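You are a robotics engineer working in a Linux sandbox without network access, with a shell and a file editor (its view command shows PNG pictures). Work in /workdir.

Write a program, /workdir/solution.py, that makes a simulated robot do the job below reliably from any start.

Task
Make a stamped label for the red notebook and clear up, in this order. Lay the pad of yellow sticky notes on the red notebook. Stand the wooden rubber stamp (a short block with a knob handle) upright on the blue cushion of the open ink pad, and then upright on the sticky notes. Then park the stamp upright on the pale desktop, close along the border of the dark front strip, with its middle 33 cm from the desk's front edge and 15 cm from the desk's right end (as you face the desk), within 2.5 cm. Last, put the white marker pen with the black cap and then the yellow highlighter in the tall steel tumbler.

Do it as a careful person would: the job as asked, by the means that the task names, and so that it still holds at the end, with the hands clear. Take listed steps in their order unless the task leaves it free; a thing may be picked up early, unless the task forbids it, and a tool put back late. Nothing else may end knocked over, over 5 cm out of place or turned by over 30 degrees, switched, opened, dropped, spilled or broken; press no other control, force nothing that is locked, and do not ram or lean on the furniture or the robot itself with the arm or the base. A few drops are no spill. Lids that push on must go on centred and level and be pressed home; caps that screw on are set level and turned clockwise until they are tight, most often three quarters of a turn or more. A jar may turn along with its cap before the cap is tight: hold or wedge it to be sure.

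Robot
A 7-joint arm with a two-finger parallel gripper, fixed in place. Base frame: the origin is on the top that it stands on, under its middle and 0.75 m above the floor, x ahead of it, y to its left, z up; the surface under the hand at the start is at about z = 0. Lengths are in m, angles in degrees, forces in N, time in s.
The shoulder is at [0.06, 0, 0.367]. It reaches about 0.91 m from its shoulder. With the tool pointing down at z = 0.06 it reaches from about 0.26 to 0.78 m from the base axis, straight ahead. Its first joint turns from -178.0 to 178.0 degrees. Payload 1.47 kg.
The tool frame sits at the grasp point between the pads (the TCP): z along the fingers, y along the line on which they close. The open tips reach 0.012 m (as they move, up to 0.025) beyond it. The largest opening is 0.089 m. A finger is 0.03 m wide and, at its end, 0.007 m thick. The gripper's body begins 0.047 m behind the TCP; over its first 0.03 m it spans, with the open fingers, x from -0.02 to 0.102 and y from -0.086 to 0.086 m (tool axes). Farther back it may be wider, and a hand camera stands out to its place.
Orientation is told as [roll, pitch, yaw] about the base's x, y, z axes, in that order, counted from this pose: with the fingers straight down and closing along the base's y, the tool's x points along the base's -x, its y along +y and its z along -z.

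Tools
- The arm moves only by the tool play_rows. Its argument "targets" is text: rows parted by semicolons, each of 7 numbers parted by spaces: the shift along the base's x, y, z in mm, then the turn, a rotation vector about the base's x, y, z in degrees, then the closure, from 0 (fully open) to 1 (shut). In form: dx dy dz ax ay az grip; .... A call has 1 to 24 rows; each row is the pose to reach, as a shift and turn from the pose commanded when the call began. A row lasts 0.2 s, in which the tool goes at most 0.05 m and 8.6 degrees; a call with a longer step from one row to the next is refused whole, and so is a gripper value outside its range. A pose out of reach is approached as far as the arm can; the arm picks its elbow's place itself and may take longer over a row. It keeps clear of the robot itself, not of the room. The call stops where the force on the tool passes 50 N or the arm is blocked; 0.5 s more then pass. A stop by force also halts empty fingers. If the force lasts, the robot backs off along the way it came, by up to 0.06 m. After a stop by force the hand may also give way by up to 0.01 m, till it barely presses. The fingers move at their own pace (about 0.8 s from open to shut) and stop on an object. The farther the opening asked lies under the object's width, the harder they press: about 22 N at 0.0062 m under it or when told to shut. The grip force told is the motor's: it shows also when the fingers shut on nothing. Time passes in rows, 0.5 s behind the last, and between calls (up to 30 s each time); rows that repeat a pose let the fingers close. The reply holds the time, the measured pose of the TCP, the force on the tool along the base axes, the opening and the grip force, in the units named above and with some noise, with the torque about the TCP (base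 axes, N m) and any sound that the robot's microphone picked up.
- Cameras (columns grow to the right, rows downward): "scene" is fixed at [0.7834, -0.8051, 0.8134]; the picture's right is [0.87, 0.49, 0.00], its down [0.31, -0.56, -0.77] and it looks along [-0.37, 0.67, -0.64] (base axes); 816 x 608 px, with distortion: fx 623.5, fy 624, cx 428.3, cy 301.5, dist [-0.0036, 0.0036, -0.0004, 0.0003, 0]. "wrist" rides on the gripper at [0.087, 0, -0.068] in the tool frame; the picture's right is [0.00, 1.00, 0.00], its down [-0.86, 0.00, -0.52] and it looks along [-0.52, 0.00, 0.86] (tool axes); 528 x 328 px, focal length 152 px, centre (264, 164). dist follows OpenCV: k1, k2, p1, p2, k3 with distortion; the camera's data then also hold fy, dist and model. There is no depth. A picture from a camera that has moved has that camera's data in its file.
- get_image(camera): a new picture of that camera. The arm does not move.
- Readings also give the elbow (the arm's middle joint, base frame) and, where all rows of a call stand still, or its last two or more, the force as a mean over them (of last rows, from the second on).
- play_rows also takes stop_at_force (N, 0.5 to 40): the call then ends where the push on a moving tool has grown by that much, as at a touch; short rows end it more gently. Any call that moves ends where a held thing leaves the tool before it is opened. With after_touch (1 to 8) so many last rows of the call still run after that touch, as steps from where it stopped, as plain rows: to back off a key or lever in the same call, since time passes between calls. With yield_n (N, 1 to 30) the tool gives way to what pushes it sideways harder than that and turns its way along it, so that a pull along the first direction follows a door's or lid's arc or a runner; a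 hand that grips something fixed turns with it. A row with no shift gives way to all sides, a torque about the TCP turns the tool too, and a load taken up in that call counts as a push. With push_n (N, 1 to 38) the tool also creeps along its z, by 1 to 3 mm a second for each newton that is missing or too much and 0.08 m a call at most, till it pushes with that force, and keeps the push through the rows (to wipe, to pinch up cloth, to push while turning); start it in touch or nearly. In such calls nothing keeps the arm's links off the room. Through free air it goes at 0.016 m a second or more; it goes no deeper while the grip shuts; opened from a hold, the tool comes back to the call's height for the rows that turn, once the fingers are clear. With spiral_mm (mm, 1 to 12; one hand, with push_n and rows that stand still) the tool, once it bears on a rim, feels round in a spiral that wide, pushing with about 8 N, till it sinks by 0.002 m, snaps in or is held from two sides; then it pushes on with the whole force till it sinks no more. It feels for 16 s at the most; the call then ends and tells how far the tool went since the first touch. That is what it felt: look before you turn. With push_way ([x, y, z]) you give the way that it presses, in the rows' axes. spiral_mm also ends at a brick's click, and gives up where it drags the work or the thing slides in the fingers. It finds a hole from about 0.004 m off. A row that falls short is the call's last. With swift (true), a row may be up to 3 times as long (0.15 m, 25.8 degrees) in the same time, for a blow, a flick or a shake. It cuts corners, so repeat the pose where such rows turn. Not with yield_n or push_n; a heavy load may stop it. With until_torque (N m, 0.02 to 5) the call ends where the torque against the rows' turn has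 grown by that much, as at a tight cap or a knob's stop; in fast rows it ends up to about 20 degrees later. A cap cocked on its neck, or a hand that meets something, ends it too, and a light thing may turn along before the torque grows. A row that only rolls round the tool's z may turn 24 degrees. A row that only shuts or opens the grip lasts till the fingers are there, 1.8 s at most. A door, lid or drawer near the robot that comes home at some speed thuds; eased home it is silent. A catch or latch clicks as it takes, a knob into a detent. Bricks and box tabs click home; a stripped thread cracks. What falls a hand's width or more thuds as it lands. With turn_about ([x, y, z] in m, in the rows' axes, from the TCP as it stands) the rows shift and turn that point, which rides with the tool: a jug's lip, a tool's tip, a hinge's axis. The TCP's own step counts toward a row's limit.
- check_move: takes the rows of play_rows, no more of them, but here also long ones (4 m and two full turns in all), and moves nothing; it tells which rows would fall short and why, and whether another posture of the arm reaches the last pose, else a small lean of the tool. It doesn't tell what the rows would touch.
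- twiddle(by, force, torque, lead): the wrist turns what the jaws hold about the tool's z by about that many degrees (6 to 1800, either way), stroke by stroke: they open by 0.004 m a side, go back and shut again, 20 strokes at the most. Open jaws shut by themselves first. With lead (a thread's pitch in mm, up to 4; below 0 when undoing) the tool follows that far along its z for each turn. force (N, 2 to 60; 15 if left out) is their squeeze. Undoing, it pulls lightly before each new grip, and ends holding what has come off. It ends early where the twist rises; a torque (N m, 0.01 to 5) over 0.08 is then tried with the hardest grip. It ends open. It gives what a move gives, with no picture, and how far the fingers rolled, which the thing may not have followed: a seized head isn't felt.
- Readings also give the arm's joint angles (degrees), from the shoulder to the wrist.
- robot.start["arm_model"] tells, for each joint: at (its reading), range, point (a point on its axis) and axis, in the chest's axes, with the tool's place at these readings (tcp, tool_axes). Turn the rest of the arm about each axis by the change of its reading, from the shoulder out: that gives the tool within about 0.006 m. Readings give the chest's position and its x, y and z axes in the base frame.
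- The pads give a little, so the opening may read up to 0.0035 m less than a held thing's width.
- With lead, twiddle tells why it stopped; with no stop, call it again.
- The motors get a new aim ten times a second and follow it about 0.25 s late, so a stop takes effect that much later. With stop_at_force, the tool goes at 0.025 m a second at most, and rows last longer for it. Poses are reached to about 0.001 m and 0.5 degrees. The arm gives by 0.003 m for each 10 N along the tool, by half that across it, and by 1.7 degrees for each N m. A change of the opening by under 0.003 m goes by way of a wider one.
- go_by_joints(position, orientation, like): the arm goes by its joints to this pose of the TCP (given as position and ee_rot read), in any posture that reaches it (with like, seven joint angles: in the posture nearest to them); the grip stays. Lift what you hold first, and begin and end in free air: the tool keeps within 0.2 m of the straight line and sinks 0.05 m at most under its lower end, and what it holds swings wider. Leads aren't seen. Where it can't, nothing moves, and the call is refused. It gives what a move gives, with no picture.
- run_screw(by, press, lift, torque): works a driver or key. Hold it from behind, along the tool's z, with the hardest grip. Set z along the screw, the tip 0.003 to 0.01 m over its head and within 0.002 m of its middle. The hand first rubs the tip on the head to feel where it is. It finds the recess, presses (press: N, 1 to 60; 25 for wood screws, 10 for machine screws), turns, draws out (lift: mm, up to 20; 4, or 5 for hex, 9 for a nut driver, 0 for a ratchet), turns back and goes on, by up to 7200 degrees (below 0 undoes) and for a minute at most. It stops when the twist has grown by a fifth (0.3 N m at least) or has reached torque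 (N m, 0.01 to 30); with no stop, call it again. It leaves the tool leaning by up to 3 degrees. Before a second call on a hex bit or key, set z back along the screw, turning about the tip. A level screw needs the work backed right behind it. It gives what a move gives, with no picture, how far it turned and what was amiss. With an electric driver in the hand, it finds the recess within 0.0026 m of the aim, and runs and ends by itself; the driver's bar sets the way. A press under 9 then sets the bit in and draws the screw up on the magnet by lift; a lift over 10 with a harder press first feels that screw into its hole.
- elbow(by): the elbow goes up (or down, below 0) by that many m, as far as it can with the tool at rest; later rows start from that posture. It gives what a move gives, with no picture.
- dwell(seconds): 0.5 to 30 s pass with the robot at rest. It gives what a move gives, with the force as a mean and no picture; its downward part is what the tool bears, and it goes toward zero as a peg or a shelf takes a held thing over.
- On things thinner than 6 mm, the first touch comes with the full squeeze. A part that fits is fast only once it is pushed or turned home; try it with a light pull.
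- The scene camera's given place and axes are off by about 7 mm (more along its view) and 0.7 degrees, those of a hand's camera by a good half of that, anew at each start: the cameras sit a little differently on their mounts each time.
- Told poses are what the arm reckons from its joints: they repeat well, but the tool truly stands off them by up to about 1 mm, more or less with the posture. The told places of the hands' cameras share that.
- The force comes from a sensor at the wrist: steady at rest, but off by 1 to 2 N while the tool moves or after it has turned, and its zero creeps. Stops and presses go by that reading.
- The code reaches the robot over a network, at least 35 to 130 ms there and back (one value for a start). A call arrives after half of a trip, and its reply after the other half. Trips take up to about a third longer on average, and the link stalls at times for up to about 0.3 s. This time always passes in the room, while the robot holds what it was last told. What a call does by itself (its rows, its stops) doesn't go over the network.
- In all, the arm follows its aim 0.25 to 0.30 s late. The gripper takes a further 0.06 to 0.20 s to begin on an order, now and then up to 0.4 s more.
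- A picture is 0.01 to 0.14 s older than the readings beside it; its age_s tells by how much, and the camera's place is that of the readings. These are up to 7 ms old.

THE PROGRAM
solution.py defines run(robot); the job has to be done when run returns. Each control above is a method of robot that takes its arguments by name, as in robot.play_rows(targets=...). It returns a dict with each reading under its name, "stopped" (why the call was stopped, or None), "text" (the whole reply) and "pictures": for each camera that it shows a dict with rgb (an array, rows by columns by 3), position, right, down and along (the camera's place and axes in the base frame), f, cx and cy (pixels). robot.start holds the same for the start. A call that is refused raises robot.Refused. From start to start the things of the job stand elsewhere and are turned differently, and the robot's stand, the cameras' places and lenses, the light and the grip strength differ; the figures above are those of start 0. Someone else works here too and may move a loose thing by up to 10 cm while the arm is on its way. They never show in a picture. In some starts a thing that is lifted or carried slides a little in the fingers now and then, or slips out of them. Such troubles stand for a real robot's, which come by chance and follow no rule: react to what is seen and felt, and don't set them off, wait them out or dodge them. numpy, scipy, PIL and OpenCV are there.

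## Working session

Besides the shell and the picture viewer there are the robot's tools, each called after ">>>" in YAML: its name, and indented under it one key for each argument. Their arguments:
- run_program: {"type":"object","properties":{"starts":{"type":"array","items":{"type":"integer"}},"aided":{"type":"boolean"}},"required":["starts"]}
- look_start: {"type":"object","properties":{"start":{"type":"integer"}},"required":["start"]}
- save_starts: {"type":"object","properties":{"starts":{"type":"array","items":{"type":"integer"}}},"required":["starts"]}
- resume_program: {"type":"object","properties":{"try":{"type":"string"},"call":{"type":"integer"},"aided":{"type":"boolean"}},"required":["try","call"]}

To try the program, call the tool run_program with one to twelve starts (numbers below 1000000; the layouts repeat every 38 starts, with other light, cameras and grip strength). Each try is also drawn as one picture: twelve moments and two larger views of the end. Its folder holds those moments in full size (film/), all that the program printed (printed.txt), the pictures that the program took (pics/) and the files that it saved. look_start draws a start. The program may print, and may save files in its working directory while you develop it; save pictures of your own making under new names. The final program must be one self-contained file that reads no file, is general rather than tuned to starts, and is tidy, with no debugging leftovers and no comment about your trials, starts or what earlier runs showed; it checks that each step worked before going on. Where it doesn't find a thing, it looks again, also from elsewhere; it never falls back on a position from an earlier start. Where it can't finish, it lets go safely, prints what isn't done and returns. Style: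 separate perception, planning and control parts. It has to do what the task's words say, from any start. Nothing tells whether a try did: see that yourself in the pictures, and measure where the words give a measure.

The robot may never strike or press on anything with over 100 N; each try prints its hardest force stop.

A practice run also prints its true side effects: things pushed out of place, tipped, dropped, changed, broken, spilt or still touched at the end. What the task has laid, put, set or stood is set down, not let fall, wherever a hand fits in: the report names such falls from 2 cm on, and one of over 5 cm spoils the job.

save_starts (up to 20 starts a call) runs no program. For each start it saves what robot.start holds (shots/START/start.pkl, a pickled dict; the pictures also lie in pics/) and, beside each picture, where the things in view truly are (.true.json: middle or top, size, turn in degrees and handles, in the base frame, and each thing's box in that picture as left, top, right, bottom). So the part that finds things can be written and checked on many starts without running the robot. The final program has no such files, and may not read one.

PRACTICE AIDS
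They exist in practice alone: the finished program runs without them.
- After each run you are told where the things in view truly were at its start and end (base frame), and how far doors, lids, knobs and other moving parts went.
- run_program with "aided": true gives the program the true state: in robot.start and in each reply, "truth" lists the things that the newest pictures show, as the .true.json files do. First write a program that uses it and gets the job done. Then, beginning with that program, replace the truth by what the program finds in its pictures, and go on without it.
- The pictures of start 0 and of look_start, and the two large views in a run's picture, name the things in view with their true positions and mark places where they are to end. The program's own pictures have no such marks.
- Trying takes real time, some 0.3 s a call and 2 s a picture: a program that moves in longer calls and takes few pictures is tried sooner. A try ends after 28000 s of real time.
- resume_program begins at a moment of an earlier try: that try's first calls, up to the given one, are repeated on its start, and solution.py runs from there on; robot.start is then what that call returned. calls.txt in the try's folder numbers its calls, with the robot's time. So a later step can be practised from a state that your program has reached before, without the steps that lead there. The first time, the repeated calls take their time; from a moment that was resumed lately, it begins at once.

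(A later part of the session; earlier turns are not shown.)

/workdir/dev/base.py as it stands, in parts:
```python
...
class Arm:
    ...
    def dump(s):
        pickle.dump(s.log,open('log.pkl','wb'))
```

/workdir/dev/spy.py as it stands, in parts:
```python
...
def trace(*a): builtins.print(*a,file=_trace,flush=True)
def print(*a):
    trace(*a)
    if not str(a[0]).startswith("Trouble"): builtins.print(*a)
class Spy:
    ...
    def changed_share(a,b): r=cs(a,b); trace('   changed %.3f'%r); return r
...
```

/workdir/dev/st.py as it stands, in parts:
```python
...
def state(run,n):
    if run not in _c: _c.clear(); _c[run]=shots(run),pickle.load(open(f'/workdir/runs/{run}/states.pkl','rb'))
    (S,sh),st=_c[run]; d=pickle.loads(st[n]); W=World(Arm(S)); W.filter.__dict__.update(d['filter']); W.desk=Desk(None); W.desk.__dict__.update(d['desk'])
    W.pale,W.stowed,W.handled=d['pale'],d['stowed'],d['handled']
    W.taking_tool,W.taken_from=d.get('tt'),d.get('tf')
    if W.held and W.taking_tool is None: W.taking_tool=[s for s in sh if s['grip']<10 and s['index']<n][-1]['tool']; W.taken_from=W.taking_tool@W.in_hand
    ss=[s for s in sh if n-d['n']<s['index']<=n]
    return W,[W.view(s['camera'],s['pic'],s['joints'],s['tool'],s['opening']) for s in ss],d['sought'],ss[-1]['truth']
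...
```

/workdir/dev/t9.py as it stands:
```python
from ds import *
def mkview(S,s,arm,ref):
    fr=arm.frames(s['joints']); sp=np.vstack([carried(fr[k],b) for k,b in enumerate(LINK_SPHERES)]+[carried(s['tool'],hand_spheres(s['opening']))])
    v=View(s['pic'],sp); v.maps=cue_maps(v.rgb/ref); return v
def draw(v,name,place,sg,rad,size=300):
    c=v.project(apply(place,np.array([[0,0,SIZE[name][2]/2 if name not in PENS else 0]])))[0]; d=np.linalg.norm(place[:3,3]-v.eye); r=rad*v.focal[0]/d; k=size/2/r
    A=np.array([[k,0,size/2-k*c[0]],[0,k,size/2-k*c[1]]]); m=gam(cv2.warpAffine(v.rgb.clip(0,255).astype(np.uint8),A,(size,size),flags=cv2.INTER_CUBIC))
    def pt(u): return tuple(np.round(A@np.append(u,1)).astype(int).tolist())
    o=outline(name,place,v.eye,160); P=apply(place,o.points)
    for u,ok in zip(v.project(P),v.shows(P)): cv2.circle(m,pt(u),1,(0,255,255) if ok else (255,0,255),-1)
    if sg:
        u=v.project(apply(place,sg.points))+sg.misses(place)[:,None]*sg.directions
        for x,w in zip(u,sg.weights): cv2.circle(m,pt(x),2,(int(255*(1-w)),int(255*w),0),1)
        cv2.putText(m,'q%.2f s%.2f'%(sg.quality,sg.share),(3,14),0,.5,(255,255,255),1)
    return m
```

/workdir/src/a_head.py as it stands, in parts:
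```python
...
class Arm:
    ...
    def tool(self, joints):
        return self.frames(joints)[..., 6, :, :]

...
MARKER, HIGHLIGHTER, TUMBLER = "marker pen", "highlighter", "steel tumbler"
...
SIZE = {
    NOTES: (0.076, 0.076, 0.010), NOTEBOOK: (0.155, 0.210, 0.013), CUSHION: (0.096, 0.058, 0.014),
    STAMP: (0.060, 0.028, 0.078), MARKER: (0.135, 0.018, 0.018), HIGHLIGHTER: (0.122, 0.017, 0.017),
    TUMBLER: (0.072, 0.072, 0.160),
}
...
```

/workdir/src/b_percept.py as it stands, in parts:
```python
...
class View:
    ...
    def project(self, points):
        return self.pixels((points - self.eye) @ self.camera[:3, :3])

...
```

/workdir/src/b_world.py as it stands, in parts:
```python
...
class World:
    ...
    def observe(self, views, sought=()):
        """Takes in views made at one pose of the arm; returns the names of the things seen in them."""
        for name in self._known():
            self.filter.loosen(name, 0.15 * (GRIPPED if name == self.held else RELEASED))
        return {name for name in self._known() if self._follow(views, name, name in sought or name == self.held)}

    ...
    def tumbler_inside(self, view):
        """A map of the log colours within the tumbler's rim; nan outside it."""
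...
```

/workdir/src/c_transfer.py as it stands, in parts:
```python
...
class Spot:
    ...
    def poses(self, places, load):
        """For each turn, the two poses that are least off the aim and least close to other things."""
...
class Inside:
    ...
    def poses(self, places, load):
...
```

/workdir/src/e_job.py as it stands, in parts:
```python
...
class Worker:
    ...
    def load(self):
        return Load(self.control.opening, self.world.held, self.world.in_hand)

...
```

```bash
cd /workdir && cat src/b_world.py
```

```text
STANDING = np.array([0.03, 0.03, 0.0003, 0.003, 0.003, 0.4])
FALLEN = np.array([0.03, 0.03, 0.006, 0.1, 0.1, 0.4])
GRIPPED = np.array([0.002, 0.0005, 0.002, 0.01, 0.03, 0.01])
SLIDING = np.array([0.004, 0.0005, 0.004, 0.02, 0.3, 0.02])
NUDGED = np.array([0.008, 0.008, 0.001, 0.003, 0.003, 0.15])
RELEASED = np.array([0.002, 0.002, 0.001, 0.003, 0.003, 0.04])


class PoseFilter:
    """Kalman filter over the poses of things and the cameras' offsets from their told poses.

    The errors are small shifts and turns: a free thing's in the base's axes about its origin,
    a camera's in its told frame, and the held thing's, whose pose is kept relative to the tool,
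    in the tool's axes about the point where the pads touch it.
    """

    MOUNT_SPREADS = {"wrist": (0.005, 0.008), "scene": (0.009, 0.014)}
    MODEL_ERROR = np.array([0.0006, 0.0006, 0.0006, 0.005, 0.005, 0.008])
    SURPRISE = 30.0

    def __init__(self):
        names = [*self.MOUNT_SPREADS, *SIZE]
        self.slots = {name: slice(6 * k, 6 * k + 6) for k, name in enumerate(names)}
        self.poses = {camera: np.eye(4) for camera in self.MOUNT_SPREADS}
        self.held = self.contact = None
        self.covariance = np.zeros((6 * len(names), 6 * len(names)))
        self.doubt_all()

    def place(self, name, tool):
        return tool @ self.poses[name] if name == self.held else self.poses[name].copy()

    def hinge(self, name, place, tool):
        return tool @ pose(self.contact) if name == self.held else pose(place[:3, 3])

    def spread(self, name):
        return np.sqrt(np.diag(self.covariance)[self.slots[name]])

    def restart(self, name, start, spread):
        """Forgets what was known of a pose."""
        slot = self.slots[name]
        self.poses[name] = start.copy()
        self.covariance[slot] = self.covariance[:, slot] = 0
        self.covariance[slot, slot] = np.diag(spread ** 2)

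    def doubt_all(self):
        """Goes back to the cameras' told poses, and keeps the things' poses as first guesses only."""
        for name, matrix in self.poses.items():
            if name in SIZE:
                self.restart(name, matrix, np.hypot(STANDING, 0.08 * (np.arange(6) < 2)))
            else:
                self.restart(name, np.eye(4), np.repeat(self.MOUNT_SPREADS[name], 3))

    def loosen(self, name, spread):
        self.covariance[self.slots[name], self.slots[name]] += np.diag(spread ** 2)

    def update(self, name, sighting):
        """Takes in a sighting, unless it is too far from what is known; tells whether it did."""
        view = sighting.view
        place = self.place(name, view.tool)
        own = sighting.slopes(place, self.hinge(name, place, view.tool))
        slopes = np.zeros((len(own), len(self.covariance)))
        slopes[:, self.slots[name]] = own
        slopes[:, self.slots[view.source]] = -sighting.slopes(place, view.told)
        misses, free = sighting.misses(place), np.hstack([own, sighting.bias_slopes])
        roots = np.sqrt(sighting.weights + 1e-3)
        regular = free @ np.linalg.lstsq(free * roots[:, None], misses * roots, rcond=1e-5)[0]
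        shared = np.column_stack([own * self.MODEL_ERROR, sighting.bias_slopes * (HALO_SPREAD, 0.5, 0.5),
                                  np.full(len(own), 0.5)])
        covariance = (slopes @ self.covariance @ slopes.T + shared @ shared.T
                      + np.diag((1 + (misses - regular) ** 2) / roots ** 2))
        if regular @ np.linalg.solve(covariance, regular) > self.SURPRISE:
            return False
        gain = np.linalg.solve(covariance, slopes @ self.covariance).T
        change = gain @ misses
        self.covariance -= gain @ covariance @ gain.T
        for name, matrix in self.poses.items():
            pivot = self.hinge(name, matrix, np.eye(4))[:3, 3] if name in SIZE else np.zeros(3)
            self.poses[name] = nudged(matrix, change[self.slots[name]], pivot)
        return True


def disc(radius, spacing):
    """Points of a level grid within a radius of the origin."""
    steps = np.arange(-radius, radius, spacing)
    points = np.dstack([*np.meshgrid(steps, steps), np.zeros((len(steps),) * 2)]).reshape(-1, 3)
    return points[np.linalg.norm(points, axis=1) < radius]


def nearest_twin(name, place, other):
    """Of the poses in which a symmetric thing looks as at a place, the one most like another."""
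    twins = [place @ turn(Z, angle) for angle in deg(np.arange(0, 360, SYMMETRY.get(name, 360)))]
    return min(twins, key=lambda twin: np.linalg.norm(twin - other))


def resting_poses(name):
    """The ways in which a thing may lie on a level top at the origin, in steps of its turn."""
    width = SIZE[name][1]
    rests = [(pose(width / 2 * Z) if name in PENS else pose(), SYMMETRY.get(name, 360))]
    if name == STAMP:
        rests += [(pose((0, KNOB_HEIGHT, KNOB_RADIUS)) @ turn(X, deg(90)), 360),
                  (pose((0.061, 0, 0.035)) @ turn(Y, deg(-108)), 360)]
    return [[turn(Z, angle) @ rest for angle in deg(np.arange(0, period, 10))] for rest, period in rests]


def resting_way(name, place):
    """The resting pose that a thing would settle into from a pose, apart from its turn."""
    rests = [way[0] @ turn(Z, angle) for way in resting_poses(name) for angle in (0, np.pi)]
    return max(rests, key=lambda rest: rest[2, :3] @ place[2, :3])


class World:
    """What is known of the desk and the things on it."""

    ORDER = (NOTEBOOK, NOTES, CUSHION, HIGHLIGHTER, STAMP, TUMBLER, MARKER)
    LEAST_QUALITY, SURE_QUALITY = 0.45, 0.6

    def __init__(self, arm):
        self.arm, self.filter = arm, PoseFilter()
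        self.desk, self.pale = None, {}
        self.stowed, self.handled = set(), set()
        self.false_places = {name: [] for name in SIZE}
        self.taking_tool = self.taken_from = self.dropped = None

    @property
    def held(self):
        return self.filter.held

    @property
    def in_hand(self):
        return self.filter.poses.get(self.held)

    def places(self):
        """Poses of the things that are known to be on the desk."""
        return {name: place.copy() for name, place in self.filter.poses.items()
                if name in SIZE and name != self.held and name not in self.stowed}

    def view(self, source, picture, joints, tool, opening):
        frames = self.arm.frames(joints)
        spheres = [carried(frame, link) for frame, link in zip(frames, LINK_SPHERES)]
        view = View(source, picture, self.filter, tool, np.vstack(spheres + [carried(tool, hand_spheres(opening))]))
        if source in self.pale:
            view.maps = cue_maps(view.rgb / self.pale[source])
        return view

    def _known(self):
        return [name for name in self.ORDER if name in self.filter.poses and name not in self.stowed]

    def _bases(self, name):
        """The flat things on which a thing may lie."""
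        return [base for base in (NOTEBOOK, CUSHION, NOTES)
                if name in HELD_WIDTH and base != name and base in self.places()]

    def _top(self, base, points, grown=0.0):
        """Height of a flat thing's top under some points; 0 beside it."""
        place = self.filter.poses[base]
        tops = [(0, np.divide(SIZE[base][:2], 2), SIZE[base][2])]
        if base == CUSHION:
            tops = [(0, CASE_HALF, SIZE[base][2]), (LID_OFFSET, CASE_HALF, LID_FLOOR)]
        local = apply(np.linalg.inv(place), points)[..., :2]
        return np.max([(np.abs(local - (0, offset)) < np.add(half, grown)).all(-1) * (place[2, 3] + height)
                       for offset, half, height in tops], 0)

    def _ground(self, name, points, grown=0.0):
        """Height of what a thing would lie on at some points."""
        return np.max([np.zeros(len(points))] + [self._top(base, points, grown) for base in self._bases(name)], 0)

    def beneath(self, name):
        """The flat things on which a thing lies, wholly or in part."""
        places = self.places()
        if name not in places:
            return []
        points = carried(places[name], thing_spheres(name))[:, :3]
        return [base for base in self._bases(name) if (self._top(base, points) > 0).any()]

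    def levelled(self, name, place):
        """A pose set level on what lies beneath it."""
        rest = resting_way(name, place)
        axis, height = 0 if rest[2, 2] > 0.5 else 2, self._ground(name, place[None, :3, 3])[0] + rest[2, 3]
        yaw = bearing(place[:3, axis]) - bearing(rest[:3, axis])
        return level_pose(*place[:2, 3], height, yaw) @ pose(axes=rest[:3, :3])

    def _looseness(self, name, place):
        """How far a thing found at a place may be from lying or standing level."""
        if name == self.held:
            return SLIDING
        if name not in self.handled:
            return STANDING
        spheres = carried(place, thing_spheres(name))
        points = spheres[:, :3]
        pens = [carried(other, thing_spheres(pen)) for pen, other in self.places().items() if pen in PENS and pen != name]
        if (place[2, 3] > SIZE[TUMBLER][2] or self.desk.local(points)[:, 1].max() > Desk.FREE_DEPTH
                or any(mutual_gap(spheres, pen) < 0 for pen in pens)):
            return FALLEN
        low, high = self._ground(name, points).min(), self._ground(name, points, 0.005).max()
        return STANDING if high - low < 0.002 and abs(low - LID_FLOOR) > 0.002 else FALLEN

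    def _fit(self, views, name, place):
        tool, height_doubt = views[0].tool, max(self.filter.spread(view.source)[2] for view in views)
        spread = np.hypot(self._looseness(name, place), height_doubt * (np.arange(6) == 2))
        others = [(other, self.filter.place(other, tool)) for other in self._known() if other != name]
        return fit(views, name, place, self.filter.hinge(name, place, tool), spread, others)

    def _guesses(self, view, name, around):
        """Poses that may suit a view: in the hand, around a pose, or anywhere on the desk."""
        if name == self.held:
            slides = np.array(list(itertools.product(np.arange(-0.018, 0.019, 0.006), [0], (-0.006, 0, 0.006, 0.012))))
            contact = self.filter.contact
            rests = [view.tool @ nudged(self.in_hand, np.append(np.zeros(3), angle * Y), contact)
                     for angle in deg(np.arange(-90, 91, 3))]
            return sweep(view, name, rests, np.zeros((1, 3))) + sweep(view, name, rests, slides @ view.tool[:3, :3].T)
        centre, reach = self.arm.shoulder, 1.0
        if around is not None:
            centre, reach = around[:3, 3], 0.35 if name == self.dropped else 0.13
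        shifts = disc(reach, 0.012 if name == NOTEBOOK else 0.006) + centre * (1, 1, 0)
        along, depth, _ = self.desk.local(shifts).T
        shifts = shifts[(self.desk.inset(shifts) > -0.02) & (along > -0.05) & (depth < Desk.FREE_DEPTH + 0.1)]
        if name in self.handled:
            shifts[:, 2] = self._ground(name, shifts)
        ways, regions = resting_poses(name)[:None if name in self.handled else 1], [shifts]
        if name == HIGHLIGHTER and NOTES in self.places():
            on_yellow = self._top(NOTES, shifts, 0.012) > 0
            regions = [shifts[~on_yellow], shifts[on_yellow]]
        return [place for rests in ways for region in regions if len(region)
                for place in sweep(view, name, rests, region, on_desk=True)]

    def _appeal(self, match):
        """A match's merit, less a charge for how far it has the held thing slide between the pads or swing upwards."""
        if match.name != self.held or not match.sightings:
            return match.merit
        in_hand, contact = np.linalg.inv(match.sightings[0].view.tool) @ match.place, self.filter.contact
        slide = np.linalg.norm(apply(in_hand @ np.linalg.inv(self.in_hand), contact[None]) - contact)
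        rise = (self.taking_tool @ in_hand - self.taken_from)[2, 3]
        return match.merit - 6 * slide - 10 * max(rise - 0.005, 0)

    def _search(self, views, name, around=None):
        """The match that suits some views best."""
        matches = [self._fit([view], name, place) for view in views for place in self._guesses(view, name, around)]
        matches = [match for match in matches
                   if all(pose_gap(match.place, place)[0] > 0.04 for place in self.false_places[name])]
        if len(views) > 1:
            matches = [self._fit(views, name, match.place) for match in sorted(matches, key=self._appeal)[-5:]]
        return max(matches, key=self._appeal, default=Match(name, around, []))

    def _confirm(self, matches):
        """Takes in those of some one-view matches that are clear and suit what is known; tells if the best did."""
        taken = [self.filter.update(match.name, *match.sightings)
                 for match in sorted(matches, key=lambda match: -match.merit) if match.quality > self.LEAST_QUALITY]
        return bool(taken) and taken[0]

    def _adopt(self, views, name, place):
        """Starts a thing's pose anew."""
        looseness = self._looseness(name, place)
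        start = np.linalg.inv(views[0].tool) @ place if name == self.held else place
        self.filter.restart(name, self.levelled(name, start) if looseness is STANDING else start, looseness)
        self._confirm([self._fit([view], name, place) for view in views])

    def _follow(self, views, name, sought):
        """Updates a thing's pose, looking round it if it isn't just where it was; tells whether it was seen."""
        place = self.filter.place(name, views[0].tool)
        matches = [self._fit([view], name, place) for view in views]
        usual = Match(name, place, [sighting for match in matches for sighting in match.sightings])
        if sought or (usual.quality < self.LEAST_QUALITY and usual.worth > 0.5):
            rival = self._search(views, name, place)
            tipped = name == STAMP and len(views) == 1 and abs(rival.place[2, 2] - place[2, 2]) > 0.5
            lead = 0.04 if sought and name != self.held and not tipped else 0.15
            leads = rival.quality > usual.quality + lead and (rival.worth > 0.75 * usual.worth or usual.quality < 0.3)
            if (rival.quality > self.SURE_QUALITY and (leads or self._appeal(rival) > max(usual.merit, 0) + lead + 0.03)
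                    and self._appeal(rival) > (0.3 if name == TUMBLER else 0.1 if sought else 0.15)):
                place = nearest_twin(name, rival.place, place)
                if not self._confirm([self._fit([view], name, place) for view in views]):
                    self._adopt(views, name, place)
                return True
        if self._confirm(matches):
            return True
        if sought and usual.quality > self.SURE_QUALITY and usual.worth > 0.3:
            self.filter.loosen(name, SLIDING if name == self.held else NUDGED)
            return self._confirm(matches)
        return False

    def _calibrate(self, matches):
        """Works out the cameras' offsets and the things' poses anew from some one-view matches."""
        self.filter.doubt_all()
        self._confirm(matches)

    def survey(self, views):
        """Finds the things that aren't known yet, and the cameras' offsets, in views of the whole desk."""
        for source in self.filter.MOUNT_SPREADS:
            self.pale[source] = self.desk.pale([view for view in views if view.source == source])
        for view in views:
            view.maps = cue_maps(view.rgb / self.pale[view.source])
        matches = []
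        for name in self.ORDER:
            if name in self.filter.poses or self.locate(views, name):
                matches += [self._search([view], name, self.filter.poses[name]) for view in views]
                self._calibrate(matches)
        self._calibrate([self._fit([view], name, self.filter.poses[name]) for view in views for name in self._known()])

    def locate(self, views, name):
        """Looks for a thing all over the desk; tells whether it was found."""
        match = self._search(views, name)
        if match.merit > 0.15:
            self._adopt(views, name, match.place)
        return match.merit > 0.15

    def forget(self, name):
        """Drops a pose that may be an illusion; searches pass over it until the false places are cleared."""
        self.false_places[name].append(self.filter.poses.pop(name))

    def observe(self, views, sought=()):
        """Takes in views made at one pose of the arm; returns the names of the things seen in them."""
        for name in self._known():
            self.filter.loosen(name, 0.15 * (GRIPPED if name == self.held else RELEASED))
        return {name for name in self._known() if self._follow(views, name, name in sought or name == self.held)}

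    def take(self, name, tool, width):
        """The fingers have closed on a thing."""
        in_hand, contact = gripped(name, self.filter.poses[name], tool, width)
        self.filter.held, self.filter.contact = name, contact
        self.taking_tool, self.taken_from = tool, tool @ in_hand
        self.filter.restart(name, in_hand, GRIPPED)
        self.handled.add(name)
        self.false_places[name].clear()

    def release(self, tool, dropped=False):
        """The held thing has been set down level, or it has dropped and may have gone far."""
        name, place = self.held, tool @ self.in_hand
        self.filter.held, self.dropped = None, name if dropped else None
        self.filter.restart(name, self.levelled(name, place), RELEASED)

    def lies_on_rim(self, view, name):
        """Tells whether a pen is seen lying across the tumbler's rim, and notes its pose if so."""
        rim = self.filter.poses[TUMBLER][:3, 3] + SIZE[TUMBLER][2] * Z
        places = sweep(view, name, resting_poses(name)[0], rim + disc(SIZE[TUMBLER][0] / 2, 0.004))
        matches = [self._fit([view], name, place) for place in places]
        match = max(matches, key=self._appeal, default=Match(name, rim, []))
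        if match.merit > 0.2:
            self._adopt([view], name, match.place)
        return match.merit > 0.2

    def tumbler_inside(self, view):
        """A map of the log colours within the tumbler's rim; nan outside it."""
        steps = np.linspace(-1, 1, 45) * (TUMBLER_BORE - 0.003)
        grid = np.dstack([*np.meshgrid(steps, steps), np.zeros((len(steps),) * 2)])
        pixels = view.project(self.filter.poses[TUMBLER][:3, 3] + SIZE[TUMBLER][2] * Z + grid).astype(np.float32)
        logs = np.log(cv2.remap(cv2.GaussianBlur(view.rgb, (0, 0), 0.8), pixels, None, cv2.INTER_LINEAR) + 15)
        return np.where(np.linalg.norm(grid, axis=-1, keepdims=True) <= steps[-1], logs, np.nan)


def changed_share(before, after):
    """The share of a map of log colours that has changed, apart from exposure and small shifts."""
    after = after - np.nanmedian(after - before)
    low = ndimage.minimum_filter(np.nan_to_num(before, nan=9), (5, 5, 1))
    high = ndimage.maximum_filter(np.nan_to_num(before, nan=0), (5, 5, 1))
    return (np.maximum(after - high, low - after).max(-1) > 0.15).sum() / np.isfinite(before[..., 0]).sum()
```

```bash
cd /workdir && cat dev/spy.py dev/chaos.py dev/sub.py tr.sh; ls; ls runs 2>/dev/null | tail -30
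```

```text
import builtins, time as _time, pickle as _pickle, traceback as _tb
_trace=open('trace.txt','w')
def trace(*a): builtins.print(*a,file=_trace,flush=True)
def print(*a):
    trace(*a)
    if not str(a[0]).startswith("Trouble"): builtins.print(*a)
class Spy:
    """Development only: logs the calls."""
    def __init__(s, robot):
        s._r = robot; s.start = robot.start; s.Refused = robot.Refused; s.log = []; s.truth = {}; s.watch=None; s.last=robot.start; s.now={}
        s._truth(robot.start); s.log.append(('start', {}, robot.start)); s.n=0
    def _truth(s, r):
        for t in r.get('truth') or []:
            n=t['name']+(' body' if t['name']=='ink pad' and 'centre' in t else ''); o=s.truth.get(n)
            if o and n in SIZE and n!=s.watch:
                a,b=np.array(o.get('centre') or o['top']),np.array(t.get('centre') or t['top'])
                if np.abs(a-b).max()>.004: trace('   MOVED',n,a,o['yaw'],'->',b,t['yaw'])
            s.truth[n] = t
    def __getattr__(s, name):
        f = getattr(s._r, name)
        def call(**kw):
            try: r = f(**kw); s.n+=1
            except s.Refused as e:
                trace('   REFUSED', name, str(e)[:40], np.round(kw.get('position',0),3).tolist()); raise
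            s._truth(r); s.log.append((name, kw, r))
            if 'position' in r:
                s.last=r
                std={'stopped','text','time_s','position','ee_rot','force','wrist_torque','finger_gap','grasp_force','joint angles','elbow','chest position','chest axes','truth','pictures',"joints allow a turn about the tool's z of"}
                x = {k:v for k,v in r.items() if k not in std and k!='mean force' and not k.startswith('stopped')}
                dq = ' dq%.0f'%np.abs(np.array(kw['like'])-r['joint angles']).max() if 'like' in kw else ''
                trace('   #%d %s t%.1f p%s F%s g%.1f/%.0f q%s%s %s %s' % (s.n,name[:4], r['time_s'], np.round(np.array(r['position'])*1000).astype(int).tolist(), r['force'], r['finger_gap']*1000, r['grasp_force'], np.round(r['joint angles']).astype(int).tolist(), dq, (r['stopped'] or '')[:60], x or ''))
            return r
        return call
def _err(spy,W,n,tool):
    t=spy.truth.get(n)
    if n not in W.filter.poses: return 'NONE'
    p=W.filter.place(n,tool); c=apply(p,np.array([[0,0,0 if n in PENS else SIZE[n][2]*(1 if n==CUSHION else .5)]]))[0]
    if not t: return '@%s y%.0f t%.0f'%(np.round(1000*c).astype(int).tolist(),np.degrees(yaw_of(p)),np.degrees(np.arcsin(abs(p[2,0])) if n in PENS else np.arccos(min(1,p[2,2]))))
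    return 'e%s y%.0f/%.0f t%.0f/%s'%(np.round(1000*(c-(t.get('centre') or t['top']))).astype(int).tolist(),np.degrees(yaw_of(p)),t['yaw'],np.degrees(np.arcsin(abs(p[2,0])) if n in PENS else np.arccos(min(1,p[2,2]))),t.get('tilt'))
def _wrap(cls,name,after=None,before=None):
    f=getattr(cls,name)
    def g(self,*a,**k):
        if before: before(self,*a,**k)
        t=_time.process_time(); r=f(self,*a,**k)
        if after: after(self,r,_time.process_time()-t,*a,**k)
        return r
    setattr(cls,name,g)
_run=run
def run(robot):
    spy=Spy(robot); t0=_time.time()
    _wrap(World,'observe',lambda W,r,dt,views,sought=():trace('   #%d look %s %.1fs seen %s |'%(spy.n,''.join(v.source[0] for v in views),dt,''.join(sorted(n[:2] if n!=TUMBLER else 'tu' for n in r))),
        ' | '.join('%s%s %s'%(n[:6],'' if n in r else ' UNSEEN',_err(spy,W,n,views[0].tool)) for n in {*sought,W.held}-{None})))
    states={}
    def keep(W,views,sought=()):
        if len(views)<3: states[spy.n]=_pickle.dumps(dict(filter=W.filter.__dict__,desk=W.desk.__dict__,pale=W.pale,stowed=W.stowed,handled=W.handled,sought=sought,n=len(views),tt=W.taking_tool,tf=W.taken_from))
    _wrap(World,'observe',before=keep)
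    _wrap(World,'survey',lambda W,r,dt,views:trace('   survey %.0fs'%dt,' | '.join(n[:6]+' '+_err(spy,W,n,None) for n in W.ORDER)))
    _wrap(World,'_adopt',lambda W,r,dt,views,n,p:trace('      adopt',n,_err(spy,W,n,views[0].tool)) if len(views)<3 else None)
    _wrap(Desk,'measure',lambda d,r,dt,v:trace('   desk %.1f border %.3f front %.3f end %.3f'%(np.degrees(yaw_of(d.frame)),d.frame[:3,3]@d.frame[:3,1],d.front,d.end+d.frame[:3,3]@d.frame[:3,0])))
    def step(J,action,name,goal): spy.watch=name; trace('STEP',name,goal.base,'%.0f'%(_time.time()-t0))
    _wrap(Job,'attempt',before=step)
    for m in ('find','approach','grasp','bring','put_back','pull','rake','let_go','withdraw'):
        _wrap(Worker,m,before=lambda J,*a,m=m:trace(' '+m,a[0] if a and isinstance(a[0],str) else ''))
    global changed_share
    cs=changed_share
    def changed_share(a,b): r=cs(a,b); trace('   changed %.3f'%r); return r
    try: _run(spy)
    except Exception: print(_tb.format_exc()[-900:])
    finally:
        _pickle.dump(spy.log, open('log.pkl', 'wb')); _pickle.dump(states,open('states.pkl','wb')); trace('cpu %.0f wall %.0f'%(_time.process_time(),_time.time()-t0))


# Development only: lets go of the held thing on its way, to practise picking up fallen things.
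_rng=np.random.default_rng(); _drops={}
_bring=Worker.bring
def _dropping(J,goal):
    name=J.world.held; c=J.control; key=(name,goal.base,round(getattr(goal,'tolerance',0),3))
    if key not in _drops and getattr(goal,'tolerance',0)!=.05 and _rng.uniform()<CHAOS[name]:
        _drops[key]=1
        st=next(J.planner.puts(J.load,goal,c.joints),None)
        route=st and J.planner.route(c.joints,st.entry_joints,J.load,J.planner.obstacles())
        if route:
            k=_rng.integers(len(route))
            for q in route[:k]: c.follow(q)
            c.follow(c.joints+min(1,_rng.uniform(.1,1.25))*(route[k]-c.joints))
            trace('   CHAOS drop',name,c.tool[:3,3].round(3))
            c.closure=0.; kick=heading(_rng.uniform(0,7))
            c._play([shifted(c.aim,.004*k*kick) for k in (1,2,3,4)]); c.set_opening(0); J.check_hold()
    return _bring(J,goal)
Worker.bring=_dropping
CHAOS={NOTES:.2,STAMP:.85,MARKER:.2,HIGHLIGHTER:.2}
def sub(path, a, b, n=1):
    path='/workdir/src/'+path+'.py' if '/' not in path else path
    s=open(path).read(); assert s.count(a)>=1, (path,a); open(path,'w').write(s.replace(a,b) if n==0 else s.replace(a,b,n))

def between(path,a,b,new):
    p='/workdir/src/'+path+'.py'; s=open(p).read(); i=s.index(a); j=s.index(b,i) if b else len(s); open(p,'w').write(s[:i]+new+s[j:])
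#!/bin/sh
cd /workdir
# tr.sh run from to [m]: trace lines between two call numbers; m keeps the moves
awk -v a=$2 -v b=$3 '{ if (match($0,/^   #[0-9]+/)) n=substr($0,5,RLENGTH-4)+0; if (n>=a && n<=b) print }' runs/$1/trace.txt | grep -v REFUSED | { [ "$4" = m ] && cat || awk '!/^   #[0-9]+ (go_b|play)/ || /stopped|left|heard/'; } | sed 's/ seen [a-z]* |//; s/^ *//; s/, /,/g; s/: the force on the tool.*//' | cut -c1-175
build.sh
dev
old
pics
runs
shots
solution.py
src
start0
tr.sh
028_start130
028_start131
028_start132
028_start133
028_start134
028_start135
028_start136
028_start137
029_start138
029_start139
029_start140
029_start141
029_start142
029_start143
029_start144
029_start145
029_start146
029_start147
029_start148
029_start149
030_start141
030_start144
031_start150
031_start151
031_start152
031_start153
031_start154
031_start155
031_start156
031_start157
```

```bash
cd /workdir && ./tr.sh 031_start156 120 175 | head -70; cat dev/tum.py; cat dev/sheet.py; cat dev/st.py
```

```text
#122 play t206.9 p[846,-60,74] F[-0.2,0.0,0.6] g29.1/28 q[-4,71,-2,57,27,26,-42] stopped in row 9
let_go 
#125 look w 0.7s rubber e[-1,-1,0] y179/0 t0/0
STEP marker pen steel tumbler 415
find steel tumbler
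#128 look w 0.1s steel  e[-1,-1,-2] y-3/-120 t1/0
find marker pen
#130 look w 0.5s marker e[-1,-1,0] y-140/-140 t0/0
approach marker pen
#132 look w 0.5s marker e[0,-1,0] y-140/-140 t0/0
grasp marker pen
#135 look w 0.8s marker e[0,-1,0] y-140/-140 t0/0
Trouble: the marker pen slipped out of the fingers.
withdraw 
find steel tumbler
#140 look w 0.1s steel  e[-1,-1,-2] y-1/-120 t1/0
changed 0.044
STEP highlighter steel tumbler 460
find steel tumbler
#142 look w 0.1s steel  e[-1,-1,-2] y-1/-120 t1/0
find highlighter
#144 look w 0.2s highli e[-2,0,1] y88/89 t1/0
approach highlighter
#146 look w 0.3s highli e[-1,0,2] y89/89 t1/0
grasp highlighter
#149 look w 0.4s highli e[-1,1,2] y89/89 t1/0
#152 look w 0.1s highli e[0,0,2] y88/87 t1/1
bring 
CHAOS drop highlighter [0.613 0.089 0.293]
#155 play t263.1 p[612,105,294] F[0.1,-0.2,0.6] g88.8/0 q[-31,20,26,115,65,59,56]  {'heard': 'thud'}
Trouble: the highlighter slipped out of the fingers.
withdraw 
find steel tumbler
#159 look w 0.1s steel  e[-1,-1,-2] y-0/-120 t1/0
changed 0.293
find sticky notes
#161 look w 0.1s sticky e[-2,-1,1] y-45/135 t0/0
find rubber stamp
#163 look w 0.5s rubber e[-1,-2,0] y179/0 t0/0
withdraw 
cpu 72 wall 521
import sys,glob,pickle,numpy as np,os
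for pat in sys.argv[1:]:
  for d in sorted(glob.glob('/workdir/runs/'+pat+'*')):
    try: log=pickle.load(open(d+'/log.pkl','rb'))
    except Exception as e: continue
    ts=[(k,t) for k,(n,kw,r) in enumerate(log) for t in r.get('truth') or [] if t['name']=='steel tumbler']
    if not ts: continue
    tilt=max((t.get('tilt') or 0,k) for k,t in ts)
    c=np.array([t['centre'] for k,t in ts]); 
    if tilt[0]>0 or np.ptp(c,axis=0).max()>0.002: print(os.path.basename(d),'tilt',tilt,'range',np.round(np.ptp(c,axis=0)*1000))
"""sheet.py RUN cols ids... : contact sheet; scene pictures are cropped round the hand of the nearest wrist picture"""
import sys,cv2,json,numpy as np,glob
run,cols=sys.argv[1],int(sys.argv[2]); d='/workdir/runs/%s/pics/'%run; ims=[]
ws=sorted(int(f[-14:-11]) for f in glob.glob(d+'*_wrist.json'))
for a in sys.argv[3:]:
    n,c=int(a[:-1]),{'w':'wrist','s':'scene'}[a[-1]]
    im=cv2.imread(d+'%03d_%s.png'%(n,c))
    if c=='scene':
        p=json.load(open(d+'%03d_scene.json'%n)); w=json.load(open(d+'%03d_wrist.json'%min(ws,key=lambda k:abs(k-n+.4))))
        al,dn=np.array(w['along']),np.array(w['down']); z=-.52*dn+.86*al; x=-.86*dn-.52*al
        P=np.array(w['position'])-.087*x+.068*z-[0,0,.03]-p['position']; u=p['cx']+p['f']*(P@p['right'])/(P@p['along']); v=p['cy']+p['f']*(P@p['down'])/(P@p['along'])
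        u,v=int(np.clip(u,132,816-132)),int(np.clip(v,82,608-82)); im=im[v-82:v+82,u-132:u+132]
    else: im=im[:270,47:481]
    im=cv2.resize(im,(396,246),interpolation=cv2.INTER_CUBIC); cv2.putText(im,a,(4,18),0,.6,(0,255,0),2); ims.append(im)
while len(ims)%cols: ims.append(ims[0]*0)
cv2.imwrite('/tmp/ex.jpg',np.vstack([np.hstack(ims[k:k+cols]) for k in range(0,len(ims),cols)]),[1,88])
from ds import *
from t9 import draw
_c={}
def state(run,n):
    if run not in _c: _c.clear(); _c[run]=shots(run),pickle.load(open(f'/workdir/runs/{run}/states.pkl','rb'))
    (S,sh),st=_c[run]; d=pickle.loads(st[n]); W=World(Arm(S)); W.filter.__dict__.update(d['filter']); W.desk=Desk(None); W.desk.__dict__.update(d['desk'])
    W.pale,W.stowed,W.handled=d['pale'],d['stowed'],d['handled']
    W.taking_tool,W.taken_from=d.get('tt'),d.get('tf')
    if W.held and W.taking_tool is None: W.taking_tool=[s for s in sh if s['grip']<10 and s['index']<n][-1]['tool']; W.taken_from=W.taking_tool@W.in_hand
    ss=[s for s in sh if n-d['n']<s['index']<=n]
    return W,[W.view(s['camera'],s['pic'],s['joints'],s['tool'],s['opening']) for s in ss],d['sought'],ss[-1]['truth']
def looks(run): return sorted(pickle.load(open(f'/workdir/runs/{run}/states.pkl','rb')))
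def md(m): return 'q%.2f w%.2f m%.2f '%(m.quality,m.worth,m.merit)+' '.join('%s:%.2f/%.2f'%(s.view.source[0],s.quality,s.worth) for s in m.sightings)
def explain(run,n,name,rad=.1):
    W,vs,sought,T=state(run,n); place=W.filter.place(name,vs[0].tool); ims=[]
    us=[W._fit([v],name,place) for v in vs]; r=W._search(vs,name,place)
    print('usual',[md(m) for m in us]); print('rival',md(r),'appeal %.2f'%W._appeal(r),'gap %.3f %.2f'%pose_gap(r.place,place), T[name].get('centre'),r.place[:3,3])
    for v,m in zip(vs,us):
        ims.append(draw(v,name,m.place,m.sightings[0] if m.sightings else None,rad,400))
        sg=[s for s in r.sightings if s.view is v]; ims.append(draw(v,name,r.place,sg[0] if sg else None,rad,400))
    sheet('/tmp/ex.jpg',ims,4); return W,vs
if __name__=='__main__': explain(sys.argv[1],int(sys.argv[2]),[n for n in SIZE if n.startswith(sys.argv[3])][0],*map(float,sys.argv[4:]))
```

```bash
cd /workdir && for r in runs/0[23]*; do if [ -f $r/trace.txt ]; then grep -h "changed" $r/trace.txt | awk '{printf "%s ", $2}'; fi; done | tr ' ' '\n' | sort -n | awk '{a[NR]=$1} END{for(i=1;i<=NR;i++) if (a[i]>0.003 && a[i]<0.12) printf "%s ", a[i]; print NR}'
```

```text
0.005 0.006 0.009 0.011 0.016 0.018 0.044 0.069 0.071 0.074 0.075 0.076 0.076 0.077 0.079 0.083 0.084 0.084 0.086 0.090 0.091 0.091 0.094 0.096 0.098 0.098 0.101 0.102 0.103 0.105 0.107 0.107 0.107 0.109 0.111 0.112 0.115 0.118 395
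```

```bash
cd /workdir && export OMP_NUM_THREADS=1 OPENBLAS_NUM_THREADS=1 && cat > dev/in1.py <<'EOF'
from st import *
ims=[]
for n in (128,140,142,159):
    W,vs,s,T=state('031_start156',n); W.observe(vs,s); v=vs[0]
    m=W.tumbler_inside(v); im=np.nan_to_num(np.exp(m)-15).clip(0,255).astype(np.uint8)[...,::-1]
    c=v.project(W.filter.poses[TUMBLER][:3,3]+SIZE[TUMBLER][2]*Z).astype(int)
    crop=v.rgb[max(c[1]-50,0):c[1]+50,max(c[0]-50,0):c[0]+50][...,::-1].astype(np.uint8)
    ims.append(np.vstack([cv2.resize(im,(300,300),interpolation=cv2.INTER_NEAREST),cv2.resize(crop,(300,300),interpolation=cv2.INTER_CUBIC)]))
    print(n,v.tool[:3,3].round(3),v.tool[:3,0].round(2),v.tool[:3,2].round(2))
cv2.imwrite('/tmp/ex.jpg',np.hstack(ims))
EOF
cd dev && python3 in1.py; grep -n "def lookouts" -A28 ../src/c_*.py | cut -d- -f3- | head -50
```

```text
128 [0.568 0.101 0.26 ] [0.89 0.18 0.43] [ 0.42  0.08 -0.9 ]
140 [0.568 0.101 0.26 ] [0.89 0.18 0.42] [ 0.41  0.08 -0.91]
142 [0.568 0.102 0.259] [0.89 0.18 0.42] [ 0.41  0.08 -0.91]
159 [0.569 0.101 0.26 ] [0.89 0.18 0.42] [ 0.42  0.08 -0.91]
../src/c_transfer.py:368:    def lookouts(self, place, load, height):
        """Postures, best first, in which the wrist camera looks down at a place from a height."""
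        out, tools, costs = self.arm.outward(place), [], []
        is_far = np.linalg.norm((place - self.arm.shoulder)[:2]) > 0.4
        for swing, tilt, back, rise in itertools.product(
                deg([0, -45, 45, -90, 90, 180]), deg([25, 0, 45]), (0, 0.07, 0.14), (0, 0.06, 0.14)):
            tool = tool_pose((0, 0, 0), out + swing, tilt)
            eye = place + (height + rise) * Z - back * heading(out if is_far else out + np.pi)
            tools.append(shifted(tool, eye - tool[:3, :3] @ WRIST_CAMERA))
            costs.append(0.3 * abs(swing) + abs(tilt - deg(25)) + 10 * back + 8 * rise)
        return self._free_postures(tools, costs, load)

    def overview(self, azimuth, reach, height, tilt, roll, load):
        """Postures for looking over a part of the desk."""
        foot = self.arm.shoulder * (1, 1, 0) + reach * heading(azimuth)
        rises = np.array([0, 0.05, 0.1])
        tools = [tool_pose(foot + (height + rise) * Z, azimuth, tilt, roll) for rise in rises]
        return self._free_postures(tools, 20 * rises, load)
```

View /tmp/ex.jpg

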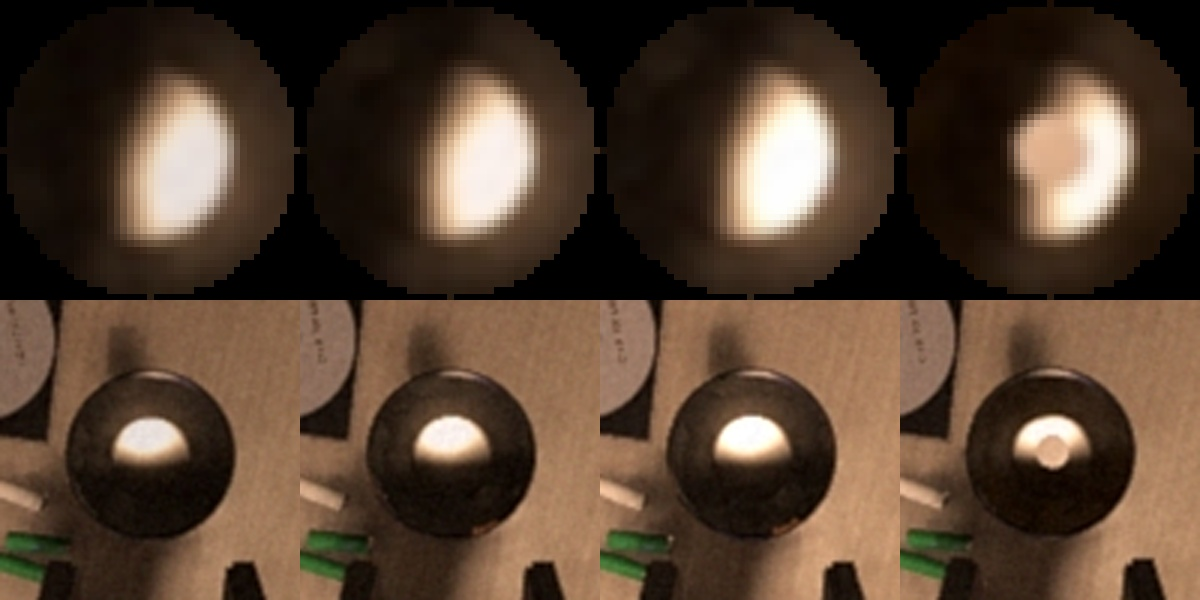

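```bash
cd /workdir/dev && export OMP_NUM_THREADS=1 OPENBLAS_NUM_THREADS=1 && cat > in2.py <<'EOF'
from st import *
import glob,os,re,sys
out=[]
for d in sorted(glob.glob('/workdir/runs/0[23]*')):
    run=os.path.basename(d)
    if run[:3]<'020' or not os.path.exists(d+'/states.pkl'): continue
    lines=open(d+'/trace.txt').read().split('\n'); seq=[]; step=None; last=None; slip=False; let=False
    for k,l in enumerate(lines):
        if l.startswith('STEP'):
            step=l[5:11]; seq.append(dict(step=step,looks=[]))
        if step in('marker','highli'):
            m=re.match(r'   #(\d+) look w .*\| steel  [e@]',l)
            if m and not ('marker' in l or 'highli' in l):
                nx=lines[k+1]
                ch=float(nx.split()[1]) if 'changed' in nx else None
                if ch is not None or nx.startswith(' find '+step): seq[-1]['looks'].append((int(m.group(1)),ch,slip)); slip=False
            if 'slipped' in l: slip=True
    for s in seq:
        prev=None
        for n,ch,slip in s['looks']:
            try:
                W,vs,so,T=state(run,n); W.observe(vs,so); m=W.tumbler_inside(vs[0])
            except Exception as e: print(run,n,repr(e)[:80]); prev=None; continue
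            if prev is not None and ch is not None: out.append(dict(run=run,n=n,step=s['step'],a=prev,b=m,ch=ch,slip=slip))
            prev=m
pickle.dump(out,open('/tmp/pairs.pkl','wb')); print(len(out))
EOF
timeout 560 python3 in2.py | tail -8
```

```text
129
```

```bash
cd /workdir/dev && export OMP_NUM_THREADS=1 OPENBLAS_NUM_THREADS=1 && cat > in3.py <<'EOF'
from st import *
P=pickle.load(open('/tmp/pairs.pkl','rb'))
def mask(before,after):
    after = after - np.nanmedian(after - before)
    low = ndimage.minimum_filter(np.nan_to_num(before, nan=9), (5, 5, 1))
    high = ndimage.maximum_filter(np.nan_to_num(before, nan=0), (5, 5, 1))
    return np.maximum(after - high, low - after).max(-1)
for p in P: p['c']=changed_share(p['a'],p['b'])
P.sort(key=lambda p:p['c'])
print([(p['run'][:3]+p['run'][9:],p['step'][0],round(p['c'],3),int(p['slip'])) for p in P[:34]])
ims=[]
for p in [p for p in P if p['c']>.008][:12]:
    f=lambda m:cv2.resize((np.nan_to_num(np.exp(m)-15).clip(0,255)/255)**.6*255,(130,130),interpolation=cv2.INTER_NEAREST).astype(np.uint8)[...,::-1]
    mk=cv2.resize(np.nan_to_num(mask(p['a'],p['b'])).clip(0,.5)*510,(130,130),interpolation=cv2.INTER_NEAREST).astype(np.uint8)
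    mk=np.dstack([mk,mk,np.where(mk>76,255,mk).astype(np.uint8)])
    im=np.vstack([f(p['a']),f(p['b']),mk]).copy(); cv2.putText(im,'%.3f'%p['c'],(2,14),0,.5,(0,255,0),1); ims.append(im)
cv2.imwrite('/tmp/ex.jpg',np.hstack(ims))
EOF
python3 in3.py
```

```text
[('02599', 'h', np.float64(0.0), 1), ('026116', 'h', np.float64(0.0), 1), ('028133', 'm', np.float64(0.0), 1), ('028133', 'h', np.float64(0.0), 1), ('030141', 'm', np.float64(0.0), 1), ('031150', 'h', np.float64(0.0), 1), ('031153', 'h', np.float64(0.0), 1), ('026116', 'h', np.float64(0.001), 1), ('02492', 'h', np.float64(0.003), 1), ('02599', 'm', np.float64(0.005), 1), ('028127', 'h', np.float64(0.006), 1), ('030144', 'h', np.float64(0.009), 1), ('026117', 'h', np.float64(0.011), 1), ('026116', 'h', np.float64(0.016), 1), ('02496', 'h', np.float64(0.018), 1), ('031156', 'm', np.float64(0.044), 1), ('025110', 'h', np.float64(0.069), 0), ('02785', 'm', np.float64(0.071), 0), ('026113', 'm', np.float64(0.074), 0), ('028130', 'm', np.float64(0.075), 0), ('030141', 'h', np.float64(0.076), 0), ('025109', 'h', np.float64(0.077), 0), ('025110', 'm', np.float64(0.077), 0), ('025103', 'h', np.float64(0.079), 0), ('031153', 'm', np.float64(0.083), 0), ('02496', 'h', np.float64(0.084), 0), ('025105', 'm', np.float64(0.084), 0), ('026120', 'h', np.float64(0.086), 0), ('028135', 'm', np.float64(0.09), 0), ('031150', 'h', np.float64(0.091), 0), ('031153', 'h', np.float64(0.091), 0), ('026114', 'h', np.float64(0.094), 0), ('025104', 'h', np.float64(0.096), 0), ('025103', 'm', np.float64(0.097), 0)]
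```

View /tmp/ex.jpg

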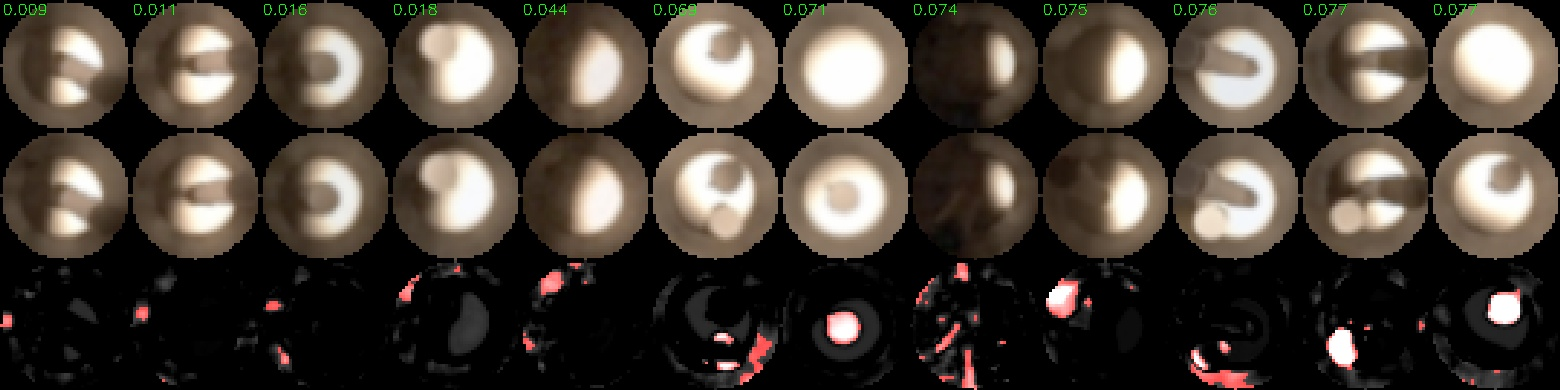

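```bash
cd /workdir/dev && export OMP_NUM_THREADS=1 OPENBLAS_NUM_THREADS=1 && cat > in4.py <<'EOF'
from st import *
P=pickle.load(open('/tmp/pairs.pkl','rb'))
P=[p for p in P if p['ch']>.05 and p['run']>'026']
g=0
for p in P:
    name=MARKER if p['step']=='marker' else HIGHLIGHTER
    W,vs,so,T=state(p['run'],p['n']); W.dropped=name; W.false_places={n:[] for n in SIZE}
    seen=W.observe(vs,[name])
    if name in seen: g+=1; print(p['run'],p['n'],name,'ghost',W.filter.poses[name][:3,3].round(3),W.filter.poses[TUMBLER][:3,3].round(3))
print(g,len(P))
EOF
timeout 570 python3 in4.py | tail -20
```

```text
026_start115 115 marker pen ghost [0.205 0.201 0.005] [ 0.378  0.123 -0.   ]
026_start120 149 highlighter ghost [0.115 0.206 0.007] [ 0.338  0.129 -0.001]
026_start125 143 highlighter ghost [0.11  0.212 0.008] [ 0.235  0.076 -0.001]
028_start126 146 highlighter ghost [0.086 0.192 0.008] [ 0.321  0.137 -0.001]
028_start128 118 marker pen ghost [0.391 0.265 0.008] [0.639 0.127 0.   ]
028_start131 123 marker pen ghost [0.207 0.221 0.011] [ 0.458  0.063 -0.001]
028_start132 179 highlighter ghost [0.082 0.193 0.009] [0.34  0.118 0.   ]
031_start153 187 marker pen ghost [0.206 0.2   0.005] [ 0.378  0.122 -0.001]
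8 73
```

```bash
cd /workdir/dev && export OMP_NUM_THREADS=1 OPENBLAS_NUM_THREADS=1 && cat > in5.py <<'EOF'
import pickle,numpy as np,itertools,warnings
from scipy import ndimage
warnings.simplefilter('ignore')
P=pickle.load(open('/tmp/pairs.pkl','rb'))
def score(a,b,off,k,th,sym,rad,soft):
    a=np.log(np.exp(a)-15+off); b=np.log(np.exp(b)-15+off)
    s=np.linspace(-1,1,45); r=np.hypot(*np.meshgrid(s,s))
    b=b-np.nanmedian(b-a)
    def ex(a,b):
        low=ndimage.minimum_filter(np.nan_to_num(a,nan=9),(k,k,1)); high=ndimage.maximum_filter(np.nan_to_num(a,nan=0),(k,k,1))
        return np.nan_to_num(np.maximum(b-high,low-b).max(-1))
    e=ex(a,b)
    if sym: e=np.maximum(e,ex(b,a))
    e=e[r<rad]
    return (e-th).clip(0).mean() if soft else (e>th).mean()
res=[]
for prm in itertools.product((15,30,60),(3,5),(.06,.1,.15,.2),(0,1),(1,.85,.7),(0,1)):
    s=np.array([score(p['a'],p['b'],*prm) for p in P]); pos=np.sort(s[[p['ch']>.05 for p in P]]); neg=np.sort(s[[p['ch']<=.05 for p in P]])
    res.append((pos[0]/(neg[-1]+(.0002 if prm[-1] else .003)),prm,pos[:4].round(4),neg[-4:].round(4)))
res.sort(key=lambda r:-r[0])
for r in res[:16]: print('%.1f'%r[0],*r[1:])
EOF
timeout 570 python3 in5.py
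```

```text
17.9 (15, 5, 0.15, 1, 0.7, 1) [0.0037 0.0042 0.0059 0.0064] [0. 0. 0. 0.]
16.2 (15, 3, 0.2, 1, 0.7, 1) [0.0049 0.0092 0.0105 0.0119] [0.     0.0001 0.0001 0.0001]
11.0 (15, 3, 0.2, 0, 0.7, 1) [0.0033 0.004  0.0081 0.0087] [0.     0.     0.0001 0.0001]
10.6 (15, 3, 0.15, 0, 0.7, 1) [0.0057 0.006  0.0116 0.012 ] [0.     0.0002 0.0002 0.0003]
10.0 (30, 5, 0.1, 1, 0.7, 1) [0.0022 0.0028 0.008  0.0122] [0. 0. 0. 0.]
9.8 (15, 5, 0.2, 1, 0.7, 0) [0.0294 0.0294 0.0374 0.0387] [0. 0. 0. 0.]
9.7 (60, 3, 0.15, 1, 0.85, 1) [0.0024 0.0043 0.0043 0.0045] [0.     0.     0.     0.0001]
8.6 (30, 3, 0.15, 1, 0.7, 1) [0.0027 0.0076 0.0111 0.0115] [0.     0.     0.0001 0.0001]
8.4 (30, 5, 0.1, 0, 0.7, 1) [0.0018 0.0021 0.0023 0.005 ] [0. 0. 0. 0.]
7.9 (15, 5, 0.15, 0, 0.7, 1) [0.0016 0.003  0.0035 0.0037] [0. 0. 0. 0.]
7.4 (15, 3, 0.15, 1, 0.7, 1) [0.0074 0.0139 0.0169 0.0175] [0.     0.0002 0.0004 0.0008]
7.4 (60, 3, 0.15, 1, 1, 1) [0.0018 0.0033 0.0035 0.0037] [0. 0. 0. 0.]
7.4 (30, 3, 0.15, 0, 0.7, 0) [0.032  0.0414 0.0561 0.0561] [0.     0.0013 0.0013 0.0013]
7.0 (30, 3, 0.2, 1, 0.7, 1) [0.0014 0.0048 0.0058 0.0085] [0. 0. 0. 0.]
6.6 (30, 5, 0.1, 1, 0.7, 0) [0.0374 0.0601 0.0641 0.0654] [0.0013 0.0013 0.0013 0.0027]
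6.4 (60, 3, 0.2, 1, 0.85, 1) [0.0013 0.0018 0.002  0.0022] [0. 0. 0. 0.]
```

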